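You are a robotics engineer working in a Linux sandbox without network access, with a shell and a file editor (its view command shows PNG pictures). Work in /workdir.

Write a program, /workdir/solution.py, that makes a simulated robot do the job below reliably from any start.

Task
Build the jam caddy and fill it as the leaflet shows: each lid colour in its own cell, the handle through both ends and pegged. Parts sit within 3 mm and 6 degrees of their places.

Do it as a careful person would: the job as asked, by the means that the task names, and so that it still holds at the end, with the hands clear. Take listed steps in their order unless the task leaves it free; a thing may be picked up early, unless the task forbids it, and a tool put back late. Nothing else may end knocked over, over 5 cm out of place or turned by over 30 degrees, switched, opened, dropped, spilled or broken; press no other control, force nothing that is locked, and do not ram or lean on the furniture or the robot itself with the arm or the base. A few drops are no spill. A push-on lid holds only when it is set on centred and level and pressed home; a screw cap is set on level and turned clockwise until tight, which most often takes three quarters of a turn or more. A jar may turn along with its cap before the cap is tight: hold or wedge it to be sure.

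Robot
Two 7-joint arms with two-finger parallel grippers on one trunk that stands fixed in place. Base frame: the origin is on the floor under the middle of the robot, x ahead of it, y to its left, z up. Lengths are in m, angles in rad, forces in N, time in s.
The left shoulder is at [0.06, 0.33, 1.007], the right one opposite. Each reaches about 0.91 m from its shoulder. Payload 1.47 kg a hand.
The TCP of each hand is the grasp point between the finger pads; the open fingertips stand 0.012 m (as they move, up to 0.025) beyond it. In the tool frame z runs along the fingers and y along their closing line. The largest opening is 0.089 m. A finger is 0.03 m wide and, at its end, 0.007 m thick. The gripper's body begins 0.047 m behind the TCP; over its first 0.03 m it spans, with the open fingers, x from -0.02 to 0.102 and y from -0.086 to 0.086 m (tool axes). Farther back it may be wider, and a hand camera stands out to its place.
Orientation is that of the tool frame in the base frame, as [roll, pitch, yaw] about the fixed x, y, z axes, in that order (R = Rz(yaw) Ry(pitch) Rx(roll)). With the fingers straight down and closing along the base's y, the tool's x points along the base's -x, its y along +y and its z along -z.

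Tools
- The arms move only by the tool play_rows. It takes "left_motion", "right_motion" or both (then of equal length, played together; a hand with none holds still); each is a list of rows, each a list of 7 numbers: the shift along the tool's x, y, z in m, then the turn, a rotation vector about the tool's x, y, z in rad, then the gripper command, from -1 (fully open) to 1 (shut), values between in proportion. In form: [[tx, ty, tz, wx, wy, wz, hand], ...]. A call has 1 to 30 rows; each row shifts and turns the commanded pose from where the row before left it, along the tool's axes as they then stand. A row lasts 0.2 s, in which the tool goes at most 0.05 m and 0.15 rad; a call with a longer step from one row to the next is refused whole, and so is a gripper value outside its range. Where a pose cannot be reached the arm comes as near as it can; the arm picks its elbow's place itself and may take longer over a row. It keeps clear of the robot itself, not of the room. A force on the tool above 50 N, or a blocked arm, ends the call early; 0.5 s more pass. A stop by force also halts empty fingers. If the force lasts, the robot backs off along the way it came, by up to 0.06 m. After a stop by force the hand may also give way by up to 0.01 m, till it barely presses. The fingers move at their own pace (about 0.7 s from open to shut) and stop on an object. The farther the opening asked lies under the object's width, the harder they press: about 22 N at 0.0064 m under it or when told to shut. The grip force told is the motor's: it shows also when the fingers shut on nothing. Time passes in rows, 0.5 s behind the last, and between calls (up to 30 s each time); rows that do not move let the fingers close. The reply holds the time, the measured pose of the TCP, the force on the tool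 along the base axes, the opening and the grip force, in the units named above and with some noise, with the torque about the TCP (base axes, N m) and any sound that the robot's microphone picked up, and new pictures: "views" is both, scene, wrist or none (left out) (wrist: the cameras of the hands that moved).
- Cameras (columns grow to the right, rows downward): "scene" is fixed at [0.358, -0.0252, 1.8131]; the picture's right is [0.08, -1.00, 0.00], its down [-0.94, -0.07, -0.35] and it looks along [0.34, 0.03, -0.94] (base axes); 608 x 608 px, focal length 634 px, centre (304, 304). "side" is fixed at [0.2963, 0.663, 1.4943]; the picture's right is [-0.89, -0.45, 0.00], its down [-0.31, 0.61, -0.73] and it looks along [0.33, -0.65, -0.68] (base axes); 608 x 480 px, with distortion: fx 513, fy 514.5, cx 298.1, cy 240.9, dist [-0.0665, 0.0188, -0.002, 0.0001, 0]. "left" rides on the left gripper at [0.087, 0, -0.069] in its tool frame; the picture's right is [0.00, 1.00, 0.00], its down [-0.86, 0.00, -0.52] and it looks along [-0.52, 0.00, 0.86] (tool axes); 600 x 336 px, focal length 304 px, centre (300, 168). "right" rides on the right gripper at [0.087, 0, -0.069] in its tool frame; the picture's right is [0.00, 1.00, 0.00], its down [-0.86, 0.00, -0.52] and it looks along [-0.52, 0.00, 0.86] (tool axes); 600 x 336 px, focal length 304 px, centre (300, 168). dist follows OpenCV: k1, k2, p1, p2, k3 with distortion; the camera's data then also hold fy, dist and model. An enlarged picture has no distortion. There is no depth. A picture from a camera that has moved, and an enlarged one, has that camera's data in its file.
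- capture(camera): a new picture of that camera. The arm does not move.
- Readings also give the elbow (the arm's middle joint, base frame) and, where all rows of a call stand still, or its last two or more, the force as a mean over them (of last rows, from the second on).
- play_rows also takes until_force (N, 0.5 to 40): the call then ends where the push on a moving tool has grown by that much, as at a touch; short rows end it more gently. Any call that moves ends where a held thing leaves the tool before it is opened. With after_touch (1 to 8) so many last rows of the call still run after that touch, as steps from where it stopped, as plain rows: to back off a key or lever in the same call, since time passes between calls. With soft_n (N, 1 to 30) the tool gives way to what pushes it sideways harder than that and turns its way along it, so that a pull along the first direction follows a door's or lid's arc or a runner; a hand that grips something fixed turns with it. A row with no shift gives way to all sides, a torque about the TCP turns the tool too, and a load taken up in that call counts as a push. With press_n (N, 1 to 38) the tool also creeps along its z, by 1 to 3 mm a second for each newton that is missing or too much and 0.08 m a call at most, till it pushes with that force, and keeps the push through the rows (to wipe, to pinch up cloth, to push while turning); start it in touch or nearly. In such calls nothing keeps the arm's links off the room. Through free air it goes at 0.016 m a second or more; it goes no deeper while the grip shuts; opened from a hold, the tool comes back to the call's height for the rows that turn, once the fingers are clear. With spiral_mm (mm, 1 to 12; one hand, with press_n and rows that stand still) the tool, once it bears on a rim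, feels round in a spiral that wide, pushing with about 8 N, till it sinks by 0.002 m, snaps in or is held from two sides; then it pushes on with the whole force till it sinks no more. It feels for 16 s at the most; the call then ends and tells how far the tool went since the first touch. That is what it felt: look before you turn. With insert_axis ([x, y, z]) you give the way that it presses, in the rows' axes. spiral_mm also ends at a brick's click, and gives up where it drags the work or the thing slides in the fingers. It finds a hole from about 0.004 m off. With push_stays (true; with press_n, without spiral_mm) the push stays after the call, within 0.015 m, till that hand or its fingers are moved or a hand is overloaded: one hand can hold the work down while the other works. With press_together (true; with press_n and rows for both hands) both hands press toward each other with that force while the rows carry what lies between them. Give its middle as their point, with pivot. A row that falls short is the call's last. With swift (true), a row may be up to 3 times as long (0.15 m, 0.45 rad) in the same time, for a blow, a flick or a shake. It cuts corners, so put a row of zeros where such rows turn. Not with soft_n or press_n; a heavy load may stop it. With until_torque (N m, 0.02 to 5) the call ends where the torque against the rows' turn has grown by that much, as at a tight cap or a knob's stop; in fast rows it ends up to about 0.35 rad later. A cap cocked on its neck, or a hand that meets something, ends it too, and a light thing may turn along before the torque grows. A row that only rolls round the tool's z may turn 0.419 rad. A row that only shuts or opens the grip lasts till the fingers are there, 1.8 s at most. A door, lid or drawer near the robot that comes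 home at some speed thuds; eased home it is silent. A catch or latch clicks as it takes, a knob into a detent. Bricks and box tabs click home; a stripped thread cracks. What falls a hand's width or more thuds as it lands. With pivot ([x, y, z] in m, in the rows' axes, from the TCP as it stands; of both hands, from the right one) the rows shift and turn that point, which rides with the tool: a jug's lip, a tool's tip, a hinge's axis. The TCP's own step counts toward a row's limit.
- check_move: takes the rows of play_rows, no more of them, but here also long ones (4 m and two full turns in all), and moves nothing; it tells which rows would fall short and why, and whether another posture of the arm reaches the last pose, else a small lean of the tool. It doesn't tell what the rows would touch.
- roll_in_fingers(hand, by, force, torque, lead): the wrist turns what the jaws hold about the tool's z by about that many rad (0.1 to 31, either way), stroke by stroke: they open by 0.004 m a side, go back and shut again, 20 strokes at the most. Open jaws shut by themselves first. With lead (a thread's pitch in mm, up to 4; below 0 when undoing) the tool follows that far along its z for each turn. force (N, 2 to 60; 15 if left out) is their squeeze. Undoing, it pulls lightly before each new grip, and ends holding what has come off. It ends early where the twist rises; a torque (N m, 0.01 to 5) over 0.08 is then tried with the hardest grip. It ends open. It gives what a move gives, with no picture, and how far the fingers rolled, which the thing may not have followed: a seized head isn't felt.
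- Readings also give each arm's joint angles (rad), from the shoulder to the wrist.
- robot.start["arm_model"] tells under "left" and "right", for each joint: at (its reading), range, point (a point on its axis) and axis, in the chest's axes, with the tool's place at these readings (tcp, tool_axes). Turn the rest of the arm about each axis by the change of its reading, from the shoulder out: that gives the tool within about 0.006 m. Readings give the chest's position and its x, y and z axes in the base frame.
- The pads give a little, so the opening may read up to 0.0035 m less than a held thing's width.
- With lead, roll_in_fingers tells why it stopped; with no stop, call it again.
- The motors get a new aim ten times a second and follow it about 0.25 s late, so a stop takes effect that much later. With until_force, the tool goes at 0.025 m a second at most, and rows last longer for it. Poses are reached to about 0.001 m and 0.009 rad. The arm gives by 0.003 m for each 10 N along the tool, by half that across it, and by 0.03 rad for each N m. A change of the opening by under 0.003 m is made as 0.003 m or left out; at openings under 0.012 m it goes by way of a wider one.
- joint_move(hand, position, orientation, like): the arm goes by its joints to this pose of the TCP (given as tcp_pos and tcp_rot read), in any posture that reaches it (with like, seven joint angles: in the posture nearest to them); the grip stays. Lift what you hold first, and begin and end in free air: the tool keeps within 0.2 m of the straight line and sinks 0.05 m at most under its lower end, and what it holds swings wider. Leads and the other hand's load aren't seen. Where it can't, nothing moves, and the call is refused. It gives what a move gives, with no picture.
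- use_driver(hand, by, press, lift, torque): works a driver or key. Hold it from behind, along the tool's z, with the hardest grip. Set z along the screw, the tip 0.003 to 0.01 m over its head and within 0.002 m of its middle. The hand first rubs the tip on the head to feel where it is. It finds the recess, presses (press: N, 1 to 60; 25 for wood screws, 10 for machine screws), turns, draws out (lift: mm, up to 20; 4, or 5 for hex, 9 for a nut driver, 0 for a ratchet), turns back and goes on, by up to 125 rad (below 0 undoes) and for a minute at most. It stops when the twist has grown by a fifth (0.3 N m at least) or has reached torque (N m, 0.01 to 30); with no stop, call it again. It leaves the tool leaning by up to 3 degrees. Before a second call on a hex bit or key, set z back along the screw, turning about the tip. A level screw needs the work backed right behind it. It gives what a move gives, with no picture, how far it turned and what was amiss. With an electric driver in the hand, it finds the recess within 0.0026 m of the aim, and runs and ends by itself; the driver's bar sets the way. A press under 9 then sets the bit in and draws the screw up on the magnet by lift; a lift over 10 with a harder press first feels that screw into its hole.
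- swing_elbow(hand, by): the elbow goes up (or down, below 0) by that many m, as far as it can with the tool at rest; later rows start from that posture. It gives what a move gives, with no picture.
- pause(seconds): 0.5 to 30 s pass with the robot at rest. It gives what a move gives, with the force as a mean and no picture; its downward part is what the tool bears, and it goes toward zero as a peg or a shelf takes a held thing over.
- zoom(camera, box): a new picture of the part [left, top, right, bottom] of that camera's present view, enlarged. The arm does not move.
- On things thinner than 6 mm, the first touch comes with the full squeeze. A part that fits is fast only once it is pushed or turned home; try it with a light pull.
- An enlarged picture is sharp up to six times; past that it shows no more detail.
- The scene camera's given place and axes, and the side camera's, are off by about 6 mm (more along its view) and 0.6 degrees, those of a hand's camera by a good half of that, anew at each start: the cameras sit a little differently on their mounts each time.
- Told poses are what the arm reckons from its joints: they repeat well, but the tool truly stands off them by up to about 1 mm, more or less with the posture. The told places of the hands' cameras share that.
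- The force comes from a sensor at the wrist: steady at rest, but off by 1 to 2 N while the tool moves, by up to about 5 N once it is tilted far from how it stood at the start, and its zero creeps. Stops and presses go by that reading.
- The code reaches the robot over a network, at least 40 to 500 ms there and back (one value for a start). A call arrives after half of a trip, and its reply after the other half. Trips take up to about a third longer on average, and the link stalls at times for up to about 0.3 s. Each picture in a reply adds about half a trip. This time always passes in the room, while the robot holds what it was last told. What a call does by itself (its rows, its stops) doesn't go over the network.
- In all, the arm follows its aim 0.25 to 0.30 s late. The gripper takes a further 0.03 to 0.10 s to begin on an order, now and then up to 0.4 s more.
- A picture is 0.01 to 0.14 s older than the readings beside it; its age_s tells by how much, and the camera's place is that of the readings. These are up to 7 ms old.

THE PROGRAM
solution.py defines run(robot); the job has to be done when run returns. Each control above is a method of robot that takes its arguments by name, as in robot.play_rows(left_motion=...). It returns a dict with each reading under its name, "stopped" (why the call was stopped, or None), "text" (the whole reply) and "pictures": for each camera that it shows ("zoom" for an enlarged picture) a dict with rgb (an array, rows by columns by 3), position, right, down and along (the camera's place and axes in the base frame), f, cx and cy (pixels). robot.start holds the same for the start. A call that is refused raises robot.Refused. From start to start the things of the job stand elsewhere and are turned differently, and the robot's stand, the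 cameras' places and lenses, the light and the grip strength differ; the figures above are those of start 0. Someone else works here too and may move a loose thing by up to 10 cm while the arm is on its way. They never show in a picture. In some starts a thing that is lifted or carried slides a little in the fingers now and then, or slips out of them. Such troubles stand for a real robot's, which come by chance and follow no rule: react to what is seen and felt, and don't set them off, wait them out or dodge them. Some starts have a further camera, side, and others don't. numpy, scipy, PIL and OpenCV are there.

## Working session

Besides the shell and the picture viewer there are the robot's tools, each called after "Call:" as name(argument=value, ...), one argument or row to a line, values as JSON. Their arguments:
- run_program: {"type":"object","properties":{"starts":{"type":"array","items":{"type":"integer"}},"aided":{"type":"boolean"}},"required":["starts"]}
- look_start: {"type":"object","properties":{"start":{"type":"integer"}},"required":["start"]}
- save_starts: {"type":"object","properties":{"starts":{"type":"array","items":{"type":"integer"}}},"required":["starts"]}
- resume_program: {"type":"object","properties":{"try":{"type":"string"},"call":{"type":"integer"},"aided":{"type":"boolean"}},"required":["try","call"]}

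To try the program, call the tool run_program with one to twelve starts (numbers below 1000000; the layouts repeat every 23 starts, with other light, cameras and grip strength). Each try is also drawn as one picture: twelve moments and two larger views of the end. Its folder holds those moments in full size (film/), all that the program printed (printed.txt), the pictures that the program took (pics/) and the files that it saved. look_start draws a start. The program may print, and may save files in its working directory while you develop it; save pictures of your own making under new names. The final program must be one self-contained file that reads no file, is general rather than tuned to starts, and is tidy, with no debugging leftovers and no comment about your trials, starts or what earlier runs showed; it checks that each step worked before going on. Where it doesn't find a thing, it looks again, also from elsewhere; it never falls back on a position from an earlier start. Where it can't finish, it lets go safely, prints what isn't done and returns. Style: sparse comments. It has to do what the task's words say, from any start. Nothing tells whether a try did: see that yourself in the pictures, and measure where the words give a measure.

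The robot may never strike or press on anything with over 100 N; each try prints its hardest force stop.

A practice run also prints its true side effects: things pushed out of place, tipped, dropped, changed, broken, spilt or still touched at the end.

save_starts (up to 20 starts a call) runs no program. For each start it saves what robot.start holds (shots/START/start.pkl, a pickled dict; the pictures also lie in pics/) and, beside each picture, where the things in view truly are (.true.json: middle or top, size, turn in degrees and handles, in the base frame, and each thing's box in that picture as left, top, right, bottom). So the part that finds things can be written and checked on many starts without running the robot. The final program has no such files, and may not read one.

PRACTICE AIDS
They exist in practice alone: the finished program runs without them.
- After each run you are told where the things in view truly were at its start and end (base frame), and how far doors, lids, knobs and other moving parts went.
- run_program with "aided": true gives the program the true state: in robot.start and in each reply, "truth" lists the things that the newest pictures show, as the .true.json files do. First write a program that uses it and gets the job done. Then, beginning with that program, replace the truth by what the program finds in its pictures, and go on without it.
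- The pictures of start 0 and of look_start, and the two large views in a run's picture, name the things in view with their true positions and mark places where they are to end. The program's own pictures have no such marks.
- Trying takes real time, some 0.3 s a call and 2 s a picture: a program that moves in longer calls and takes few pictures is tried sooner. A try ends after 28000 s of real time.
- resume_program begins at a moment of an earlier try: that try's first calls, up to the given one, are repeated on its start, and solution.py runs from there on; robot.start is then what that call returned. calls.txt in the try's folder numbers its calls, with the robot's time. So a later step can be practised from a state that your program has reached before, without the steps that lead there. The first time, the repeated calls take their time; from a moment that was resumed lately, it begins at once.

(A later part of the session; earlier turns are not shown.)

```bash
cd /workdir && wc -l src/*.py && ls dev runs | head -100
```

```text
  261 src/1_geometry.py
  329 src/2_vision.py
  208 src/3_arm.py
   98 src/4_world.py
  707 src/5_job.py
  136 src/9_dev.py
 1739 total
dev:
__pycache__
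ctl.py
cv.py
drops.json
ed.py
ez.py
fit001.pkl
fit002.pkl
fit003.pkl
fit004.pkl
fit005.pkl
fit006.pkl
fit007.pkl
fit008.pkl
fit009.pkl
fit010.pkl
fit011.pkl
fitframe.py
geo.py
ik.py
kin.py
lg.sh
lib.py
mkdrops.py
mos.py
park.py
show.py
sim.py
sol.py
sw.py
t1.py
t2.py
t20.py
t21.py
t22.py
t23.py
t24.py
t25.py
t3.py
t30.py
t31.py
t32.py
t4.py
t5.py
t6.py
t7.py
t8.py
t9.py
tools.py
tr.sh

runs:
002_start0
004_start0
005_start0
006_start0
007_start0
008_start0
009_start1
009_start12
009_start17
009_start5
009_start8
009_start9
010_start0
011_start0
012_start0
013_start0
013_start1
013_start2
013_start3
014_start1
014_start2
014_start4
014_start5
014_start6
014_start7
014_start8
014_start9
015_start7
016_start0
016_start5
016_start6
016_start7
017_start1
017_start10
017_start11
017_start12
017_start13
017_start14
017_start15
017_start16
017_start2
017_start4
017_start8
017_start9
```

```bash
cd /workdir && cat src/1_geometry.py src/3_arm.py
```

```text
"""Build the jam caddy and fill it as its leaflet shows. Lengths in mm, angles in degrees."""
import itertools
from functools import cached_property, lru_cache

import cv2
import numpy as np
from scipy import ndimage
from scipy.spatial import ConvexHull
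from scipy.spatial.transform import Rotation

# ---------------------------------------------------------------- poses (4 x 4)

norm = np.linalg.norm
inv = np.linalg.inv
UP = np.array([0.0, 0.0, 1.0])


def unit(v):
    return v / max(norm(v), 1e-9)


def span(reach, step):
    return np.arange(-(reach // step), reach // step + 1) * step


def twist(v):
    """Pose from a shift and a rotation vector."""
    T = np.eye(4)
    T[:3, :3] = Rotation.from_rotvec(v[3:6], degrees=True).as_matrix()
    T[:3, 3] = v[:3]
    return T


def untwist(T):
    return np.r_[T[:3, 3], Rotation.from_matrix(T[:3, :3]).as_rotvec(degrees=True)]


def shift(x=0.0, y=0.0, z=0.0):
    T = np.eye(4)
    T[:3, 3] = x, y, z
    return T


def turn(x=0.0, y=0.0, z=0.0):
    return twist([0, 0, 0, x, y, z])


def apply(T, points):
    return np.asarray(points, float) @ T[:3, :3].T + T[:3, 3]


def heading(T):
    """Turn of a thing's long (y) axis about the vertical."""
    return np.degrees(np.arctan2(-T[0, 1], T[1, 1]))


def tilt(T):
    return np.degrees(np.arccos(np.clip(T[2, 2], -1, 1)))


def wrap(angle, period=360.0):
    return (angle + period / 2) % period - period / 2


def blend(A, B, t):
    d = untwist(inv(A) @ B)
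    return A @ twist(d * t)


# ---------------------------------------------------------------- shapes

def box(x0, x1, y0, y1, z0, z1):
    return np.array(list(itertools.product((x0, x1), (y0, y1), (z0, z1))), float)


def prism(outline, y0, y1):
    return np.array([(x, y, z) for x, z in outline for y in (y0, y1)], float)


def lathe(*profile, sides=32):
    a = np.arange(sides) * 2 * np.pi / sides
    return np.vstack([np.c_[r * np.cos(a), r * np.sin(a), np.full(sides, z)] for r, z in profile])


class Shape:
    """A union of convex solids, with sample points along its edges."""

    def __init__(self, solids, step=2.0, rings=()):
        hulls = [ConvexHull(s) for s in solids]
        self.solids = [s[h.vertices] for s, h in zip(solids, hulls)]
        self.planes = [np.unique(h.equations.round(5), axis=0) for h in hulls]
        self.balls = [(s.mean(0), norm(s - s.mean(0), axis=1).max()) for s in self.solids]
        self.corners = np.vstack(self.solids)
        self.middle = (self.corners.min(0) + self.corners.max(0)) / 2
        self.radius = norm(self.corners - self.middle, axis=1).max()
        core = self.middle + np.random.default_rng(0).uniform(-0.45, 0.45, (300, 3)) * np.ptp(self.corners, axis=0)
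        self.core = core[self.distance(core) < 0][:150]
        rows = []
        for h in hulls:
            for i, j in ((i, j) for i, near in enumerate(h.neighbors) for j in near if j > i):
                n1, n2 = h.equations[i, :3], h.equations[j, :3]
                if n1 @ n2 < 0.9999:
                    a, b = h.points[np.intersect1d(h.simplices[i], h.simplices[j])]
                    length = norm(b - a)
                    count = max(1, int(length / step))
                    for t in (np.arange(count) + 0.5) / count:
                        rows.append([*(a + t * (b - a)), *((b - a) / length), *n1, *n2,
                                     n1 @ n2 < 0.6, min(1.0, length / step)])
        rows = np.array(rows)
        P, N1, N2 = rows[:, :3], rows[:, 6:9], rows[:, 9:12]
        self.skin = np.vstack([P, self.corners])
        buried = (self.distance(P + 0.4 * N1 - 0.1 * N2) < 0) | (self.distance(P + 0.4 * N2 - 0.1 * N1) < 0)
        rows = [rows[~buried]]
        for centre, radius, up in rings:
            c, s = np.cos(np.arange(20) * np.pi / 10), np.sin(np.arange(20) * np.pi / 10)
            rows.append(np.c_[centre + radius * np.c_[c, s, 0 * c], -s, c, 0 * c,
                              np.tile([0, 0, up, 0, 0, up, 1, 1.5], (20, 1))])
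        rows = np.vstack(rows)
        self.points, self.tangents, self.n1, self.n2 = (rows[:, k:k + 3] for k in (0, 3, 6, 9))
        self.sharp, self.weight = rows[:, 12] > 0, rows[:, 13]

    def distance(self, points):
        """A lower bound of each point's distance; below 0 inside."""
        return np.min([(points @ p[:, :3].T + p[:, 3]).max(1) for p in self.planes], axis=0)

    def hides(self, points, eye, margin):
        hidden = np.zeros(len(points), bool)
        rays = eye - points
        length2 = (rays ** 2).sum(1)
        for planes, (centre, radius) in zip(self.planes, self.balls):
            if (planes[:, :3] @ eye + planes[:, 3]).max() < 8:
                continue
            t = np.clip(((centre - points) * rays).sum(1) / length2, 0, 1)
            k = np.flatnonzero((norm(points + t[:, None] * rays - centre, axis=1) < radius + 4) & ~hidden)
            if len(k):
                a = points[k] @ planes[:, :3].T + planes[:, 3] - margin
                b = rays[k] @ planes[:, :3].T
                t = -a / np.where(np.abs(b) < 1e-9, 1e-9, b)
                hidden[k] = np.where(b < 0, t, 0).max(1).clip(0) < np.where(b >= 0, t, 1).min(1).clip(None, 1)
        return hidden


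def gap(shape_a, pose_a, shape_b, pose_b):
    """Clearance between two placed shapes, up to 30."""
    best = 30.0
    for a, b, T in ((shape_a, shape_b, inv(pose_b) @ pose_a), (shape_b, shape_a, inv(pose_a) @ pose_b)):
        if norm(apply(T, a.middle) - b.middle) > a.radius + b.radius + best:
            break
        P = apply(T, a.skin)
        P = P[((P > b.corners.min(0) - best) & (P < b.corners.max(0) + best)).all(1)]
        if len(P):
            best = min(best, b.distance(P).min())
    return best


def apart(shape, A, B):
    return norm(apply(A, shape.corners) - apply(B, shape.corners), axis=1).max()


# The caddy's axes: x across it (away from the robot), y along it, z up from its underside.
BOARD_Z = 731.0
FLOOR, WALL, PEAK = 8.0, 46.0, 127.8
GABLE_IN, GABLE_OUT = 85.4, 93.3
SLAT_X, NOTCH_Y, CELL_X, CELL_Y = 59.15, 27.85, 30.8, 55.65
NOTCH_Z, HOLE_Z, PEG_Y = 17.0, 108.7, 102.0
PLANK_H, JAR_H, PEG_SHAFT, PEG_H = 34.0, 58.0, 22.0, 40.0
BOTH = (1, -1)


def frame_solids():
    solids = [box(-70.4, 70.4, -GABLE_OUT, GABLE_OUT, 0, FLOOR)]
    for s in BOTH:
        inner, outer, rib = s * GABLE_IN, s * GABLE_OUT, s * 80.5
        solids += [box(-70.2, 70.2, inner, outer, FLOOR, WALL),
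                   prism([(-52.3, WALL), (52.3, WALL), (22, 99.9), (-22, 99.9)], inner, outer),
                   prism([(-22, 117.5), (22, 117.5), (15, PEAK), (-15, PEAK)], inner, outer)]
        for t in BOTH:
            solids += [box(t * 63.3, t * 70.2, rib, inner, FLOOR, WALL),
                       box(t * 6.5, t * 55.0, rib, inner, FLOOR, WALL),
                       box(t * 8.6, t * 22, inner, outer, 99.9, 117.5)]
    return solids


def rails(inner, half_length):
    return Shape([box(s * inner, s * (inner + 6.8), -half_length, half_length, 0, 12) for s in BOTH])


SHAPES = {
    "board": Shape([box(-260, 260, -470, 470, -9, 0)], step=40),
    "frame": Shape(frame_solids()),
    "slat": Shape([np.vstack([box(-3.4, 3.4, -83.7, 83.7, 1, 33), box(-2.4, 2.4, -84.7, 84.7, 1, 33),
                              box(-2.4, 2.4, -83.7, 83.7, 0, PLANK_H)])]),
    "long divider": Shape([box(-5.9, 5.9, -84.7, 84.7, 0, 16.7), box(-5.9, 5.9, -24.2, 24.2, 16.7, PLANK_H)]
                          + [box(-5.9, 5.9, s * 31.5, s * 84.7, 16.7, PLANK_H) for s in BOTH]),
    "short divider": Shape([box(-2.9, 2.9, -54.5, 54.5, 17.3, PLANK_H)]
                           + [box(-2.9, 2.9, s * 6.6, s * 54.5, 0, 17.3) for s in BOTH]),
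    "jar": Shape([lathe((21, 0), (23, 2), (23, 43), (21, 45)), lathe((23, 45), (23, 57.3), (22.3, JAR_H))]),
    "handle": Shape([np.vstack([box(-8, 8, -116.7, 116.7, 2.1, 13.9), box(-5.9, 5.9, -116.7, 116.7, 0, 16),
                                box(-5.7, 5.7, -119, 119, 3.5, 12.5), box(-4.5, 4.5, -119, 119, 2.3, 13.7)])],
                    rings=[((0, s * PEG_Y, z), 3.3, up) for s in BOTH for z, up in ((16, 1), (0, -1))]),
    "peg": Shape([lathe((2, 0), (3, 2), (3, PEG_SHAFT), sides=16),
                  lathe((6.8, PEG_SHAFT), (6.8, PEG_H - 1.3), (5.5, PEG_H), sides=24)], step=1.0),
}
ROUND = ("jar", "peg")
# What bears a round thing's colour: the lid, the head.
MARKS = {"jar": Shape(SHAPES["jar"].solids[1:]), "peg": Shape(SHAPES["peg"].solids[1:])}
HOLDERS = {
    "slat": rails(4.4, 50), "long divider": rails(6.9, 50), "short divider": rails(3.9, 40),
    "handle": Shape([box(-15, 15, s * 66, s * 77, -10, 0) for s in BOTH]),
    "peg": Shape([lathe((10.5, -1), (10.5, 20))]),
}
# The standing leaflet and the wall on the right, in the board's axes.
SURROUNDINGS = Shape([prism([(75, 0), (220, 275), (230, 0)], -215, 215), box(-500, 300, -560, -520, 0, 700)], step=40)

# ---------------------------------------------------------------- the hand

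OPEN = 89.0
POINT_DOWN = turn(y=180)
HAND_CAMERA = shift(87, 0, -69) @ turn(y=-31.21) @ turn(z=90)


def tip_reach(opening):
    """How far the fingertips stand beyond the TCP."""
    return np.sqrt(58 ** 2 - (opening / 2 - 7) ** 2) - 33.1


@lru_cache(maxsize=None)
def hand_shape(opening):
    y, z = opening / 2, tip_reach(opening)
    corner_y, corner_z = np.interp(opening, (0, 46, OPEN), (55, 73, 87)), np.interp(opening, (0, OPEN), (-36, -62))
    solids = [np.vstack([box(-21, 21, -48, 48, -47, -48), box(-29, 29, -50, 50, -90, -91),
                         box(-38, 38, -44, 44, -145, -146)]),
              lathe((46, -146), (50, -290), sides=8),
              box(-56, -28, -17, 17, -120, -79),
              prism([(95, -63), (111, -86), (88, -98), (74, -75)], -14, 14),
              prism([(33, -126), (33, -112), (80, -82), (87, -92)], -6, 6)]
    for s in BOTH:
        knuckle = box(-1, 1, s * (y + 3), s * (y + 18), z - 52, z - 37)
        solids += [box(-15.5, 15.5, s * y, s * (y + 6.5), z - 38, z),
                   box(-8.5, 8.5, s * (y + 5), s * (y + 12.5), z - 40, z - 7),
                   np.vstack([knuckle * (13, 1, 1), box(-13, 13, s * 12, s * 28, -60, -55)]),
                   np.vstack([knuckle * (8, 1, 1),
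                              box(-8, 8, s * (corner_y - 10), s * corner_y, corner_z - 8, corner_z + 3),
                              box(-8, 8, s * 44, s * 50, corner_z - 25, corner_z - 20)])]
    return Shape(solids, step=4.0)


def hand_at(opening):
    return hand_shape(int(round(np.clip(opening, 0, OPEN))))


class Thing:
    """pose is in the axes of parent (the robot if None, a hand's name, another thing); goal in those of base."""

    def __init__(self, kind, pose, colour=None, shape=None, parent=None):
        self.kind, self.pose, self.colour, self.parent = kind, pose, colour, parent
        self.shape = shape or SHAPES[kind]
        self.name = f"{colour} jar" if kind == "jar" else kind
        self.base = self.goal = None


# ---------------------------------------------------------------- the robot

UPPER_ARM, FOREARM, WRIST_BACK, WRIST_SIDE = 297.7, 351.2, 247.0, 76.0


class Trouble(Exception):
    """A step that could not be finished."""


def tool(yaw, lean=0.0):
    """Fingers down. At yaw 90 the camera is on the right, at 180 on the far side; leaning raises it."""
    return turn(z=yaw) @ POINT_DOWN @ turn(y=lean)


def raised(T, height):
    return shift(z=height) @ T


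def withdrawn(T, distance):
    """The tool drawn back as straight up as its pads allow."""
    way = UP - T[2, 1] * T[:3, 1]
    return shift(*(distance * way / norm(way))) @ T


def camera_at(eye, target, yaw):
    """The tool's pose that points its camera from the eye at the target."""
    along = unit(target - eye)
    right = turn(z=yaw)[:3, 1]
    right = unit(right - along * (right @ along))
    T = shift(*eye)
    T[:3, :3] = np.c_[right, np.cross(along, right), along]
    return T @ inv(HAND_CAMERA)


def steps_between(A, B, stride):
    """Poses from A to B; the hand turns by way of yaw 180, where the wrist has room."""
    a, b = heading(A) % 360, heading(B) % 360
    RA, RB = turn(z=-a) @ shift(*-A[:3, 3]) @ A, turn(z=-b) @ shift(*-B[:3, 3]) @ B
    angle = abs(b - a) + norm(untwist(inv(RA) @ RB)[3:])
    count = max(1, int(np.ceil(max(norm(B[:3, 3] - A[:3, 3]) / stride, angle / 7.5))))
    return [shift(*(A[:3, 3] + t * (B[:3, 3] - A[:3, 3]))) @ turn(z=a + t * (b - a)) @ blend(RA, RB, t)
            for t in np.arange(1, count + 1) / count]


class Hand:
    def __init__(self, rig, side, start):
        self.rig, self.side, self.sign = rig, side, 1 if side == "left" else -1
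        self.shoulder = (np.array(start["chest position"]) + start["arm_model"][side]["point"][1]) * 1000
        self.command, self.load, self.width = -1.0, None, 0.0
        self.read(start)
        self.aim = self.pose

    def read(self, reply):
        if f"{self.side}_tcp_pos" in reply:
            self.pose = shift(*np.array(reply[f"{self.side}_tcp_pos"]) * 1000)
            self.pose[:3, :3] = Rotation.from_euler("xyz", reply[f"{self.side}_tcp_rot"]).as_matrix()
            self.opening = reply[f"{self.side}_width"] * 1000
            self.force = np.array(reply.get(f"{self.side}_mean force", reply[f"{self.side}_ft_force"]))
            self.joints = np.array(reply[f"{self.side}_joint angles"])
            self.elbow = np.array(reply[f"{self.side}_elbow"]) * 1000

    def wrist(self, T):
        """From the shoulder to the end of the forearm."""
        back = apply(T, (0, 0, -WRIST_BACK)) - self.shoulder
        return back - WRIST_SIDE * unit(back - T[:3, 2] * (back @ T[:3, 2]))

    def spare_reach(self, T):
        return UPPER_ARM + FOREARM - norm(self.wrist(T))

    def wrist_bend(self, T):
        """The angle from the forearm to the tool, with the elbow on top. Near 0 the arm flails."""
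        wrist = self.wrist(T)
        length = norm(wrist)
        corner = np.arccos(np.clip((length ** 2 + FOREARM ** 2 - UPPER_ARM ** 2) / (2 * length * FOREARM), -1, 1))
        pitch = np.arcsin(wrist[2] / length) - corner - 0.22
        return np.degrees(np.arccos(np.r_[np.cos(pitch) * unit(wrist[:2]), np.sin(pitch)] @ T[:3, 2]))

    def bearing(self, T):
        x, y, _ = apply(T, (0, 0, -WRIST_BACK)) - self.shoulder
        return np.degrees(np.arctan2(y, x))

    def wrist_turn(self, T):
        return heading(T) % 360 - 180 - self.bearing(T)

    def within_reach(self, T):
        while self.spare_reach(T) < 15:
            T = shift(*(5 * unit(self.shoulder[:2] - T[:2, 3]))) @ T
        return T

    def play(self, steps, guard=None):
        """Play rows. Tells whether they ended at a touch."""
        rows = [[*map(float, s[:3] / 1000), *map(float, np.radians(s[3:])), self.command] for s in steps]
        options = {f"{self.side}_motion": rows} | ({"until_force": guard} if guard else {})
        stopped = self.rig.call("play_rows", **options)["stopped"] or ""
        if self.load and ("left the tool" in stopped or self.opening < self.width / 2):
            self.aim, thing, self.load = self.pose, self.load, None
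            raise Trouble(f"the {thing.name} has slipped from the fingers")
        if "blocked" in stopped or (stopped and not guard and "left the tool" not in stopped):
            self.aim = self.pose
            raise Trouble(f"the {self.side} arm has met something")
        return bool(stopped)

    def move(self, *poses, stride=40.0, guard=None, rest=0):
        """Go through the poses, stopping at a push of guard newtons. Tells whether the hand got there."""
        path = [self.aim]
        for T in poses:
            path += steps_between(path[-1], T, stride)
        steps = [untwist(inv(A) @ B) for A, B in zip(path, path[1:])] + rest * [np.zeros(6)]
        stopped = any(self.play(steps[i:i + 30], guard) for i in range(0, len(steps), 30))
        passed = [blend(A, B, t) for A, B in zip(path, path[1:]) for t in np.linspace(0, 1, 41)] if stopped else path[-1:]
        aim = min(passed, key=lambda T: norm(untwist(inv(T) @ self.pose)))
        miss = untwist(inv(aim) @ self.pose)
        on_track = norm(miss[:3]) < 3.5 and norm(miss[3:]) < 1.5
        self.aim = aim if on_track else self.pose
        return on_track and not stopped

    def step(self, by, **options):
        return self.move(shift(*by) @ self.aim, **options)

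    def trim(self, T, point, way):
        """Bring a point of the tool as near to its place, across way, as the arm's steps of a millimetre allow."""
        for _ in range(2):
            angles = untwist(T @ inv(self.pose))[3:]
            angles[np.abs(angles) < 0.33] = 0
            swing = turn(*angles)
            off = apply(T, point) - self.pose[:3, 3] - apply(swing, self.pose[:3, :3] @ point)
            off = np.where(np.abs(off) < 0.6 + np.abs(way), 0, np.round(off))
            if not (off.any() or angles.any()):
                break
            self.move(shift(*(self.aim[:3, 3] + off)) @ swing @ shift(*-self.aim[:3, 3]) @ self.aim, guard=5)

    def feel(self):
        self.play(np.zeros((3, 6)))
        return self.force

    def grip(self, opening):
        self.command = float(np.clip(1 - 2 * opening / OPEN, -1, 1))
        self.play(np.zeros((1, 6)))

    def pinch(self, width):
        """Shut the fingers. Tells whether something of that width is between them; if not, they open again."""
        before = self.opening
        self.grip(0)
        if max(-3.5, -width / 2) < self.opening - width < 2:
            return True
        self.grip(before)
        return False

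    def hold(self, thing, pose):
        thing.parent, thing.pose, self.load, self.width = self.side, pose, thing, self.opening

    def tuck(self):
        """Raise an elbow that has drifted outward."""
        outward = self.sign * unit(np.cross(UP, self.wrist(self.pose)))
        if (self.elbow - self.shoulder) @ outward > 50:
            self.rig.call("swing_elbow", hand=self.side, by=0.1)

    def repose(self, T):
        """Go to T by the joints, ending with the elbow on top."""
        turns = np.radians([-self.bearing(T), self.wrist_turn(T)]) * self.sign
        try:
            self.rig.call("joint_move", hand=self.side, position=(T[:3, 3] / 1000).tolist(),
                          orientation=Rotation.from_matrix(T[:3, :3]).as_euler("xyz").tolist(),
                          like=[float(turns[0]), 0.0, 0.0, 1.8, 0.0, 1.3, float(turns[1])])
        except Trouble:
            return False
        self.aim = self.pose
        return norm(self.pose[:3, 3] - T[:3, 3]) < 10


class Rig:
    def __init__(self, robot):
        self.robot = robot
        self.hands = {side: Hand(self, side, robot.start) for side in ("left", "right")}
        self.mounts = {camera: Mount() for camera in ("scene", "left", "right")}
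        self.lenses = {camera: View(camera, robot.start["pictures"][camera], mount, {})
                       for camera, mount in self.mounts.items()}

    def call(self, name, **arguments):
        try:
            reply = getattr(self.robot, name)(**arguments)
        except self.robot.Refused as refusal:
            raise Trouble(f"a call was refused ({refusal})") from refusal
        for hand in self.hands.values():
            hand.read(reply)
        return reply

    def look(self, camera, points=None, most=4.0):
        """A new picture, enlarged onto the points if any are given."""
        lens = self.lenses[camera]
        size = lens.size
        if points is not None:
            if camera in self.hands:
                lens.told = self.hands[camera].pose @ HAND_CAMERA
            uv = lens.project(points)[0].clip(0, lens.size)
            low, high = uv.min(0), uv.max(0)
            size = lens.size * np.clip(((high - low + 16) / lens.size).max(), 1 / most, 1)
        if size[0] < 0.9 * lens.size[0]:
            corner = ((low + high - size) / 2).clip(0, lens.size - size)
            reply = self.call("zoom", camera=camera, box=[int(round(v)) for v in (*corner, *(corner + size))])
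            picture = reply["pictures"]["zoom"]
        else:
            picture = self.call("capture", camera=camera)["pictures"][camera]
        view = View(camera, picture, lens.mount, {s: (h.pose, h.opening) for s, h in self.hands.items()}, lens.cream)
        lens.cream = view.cream
        return view
```

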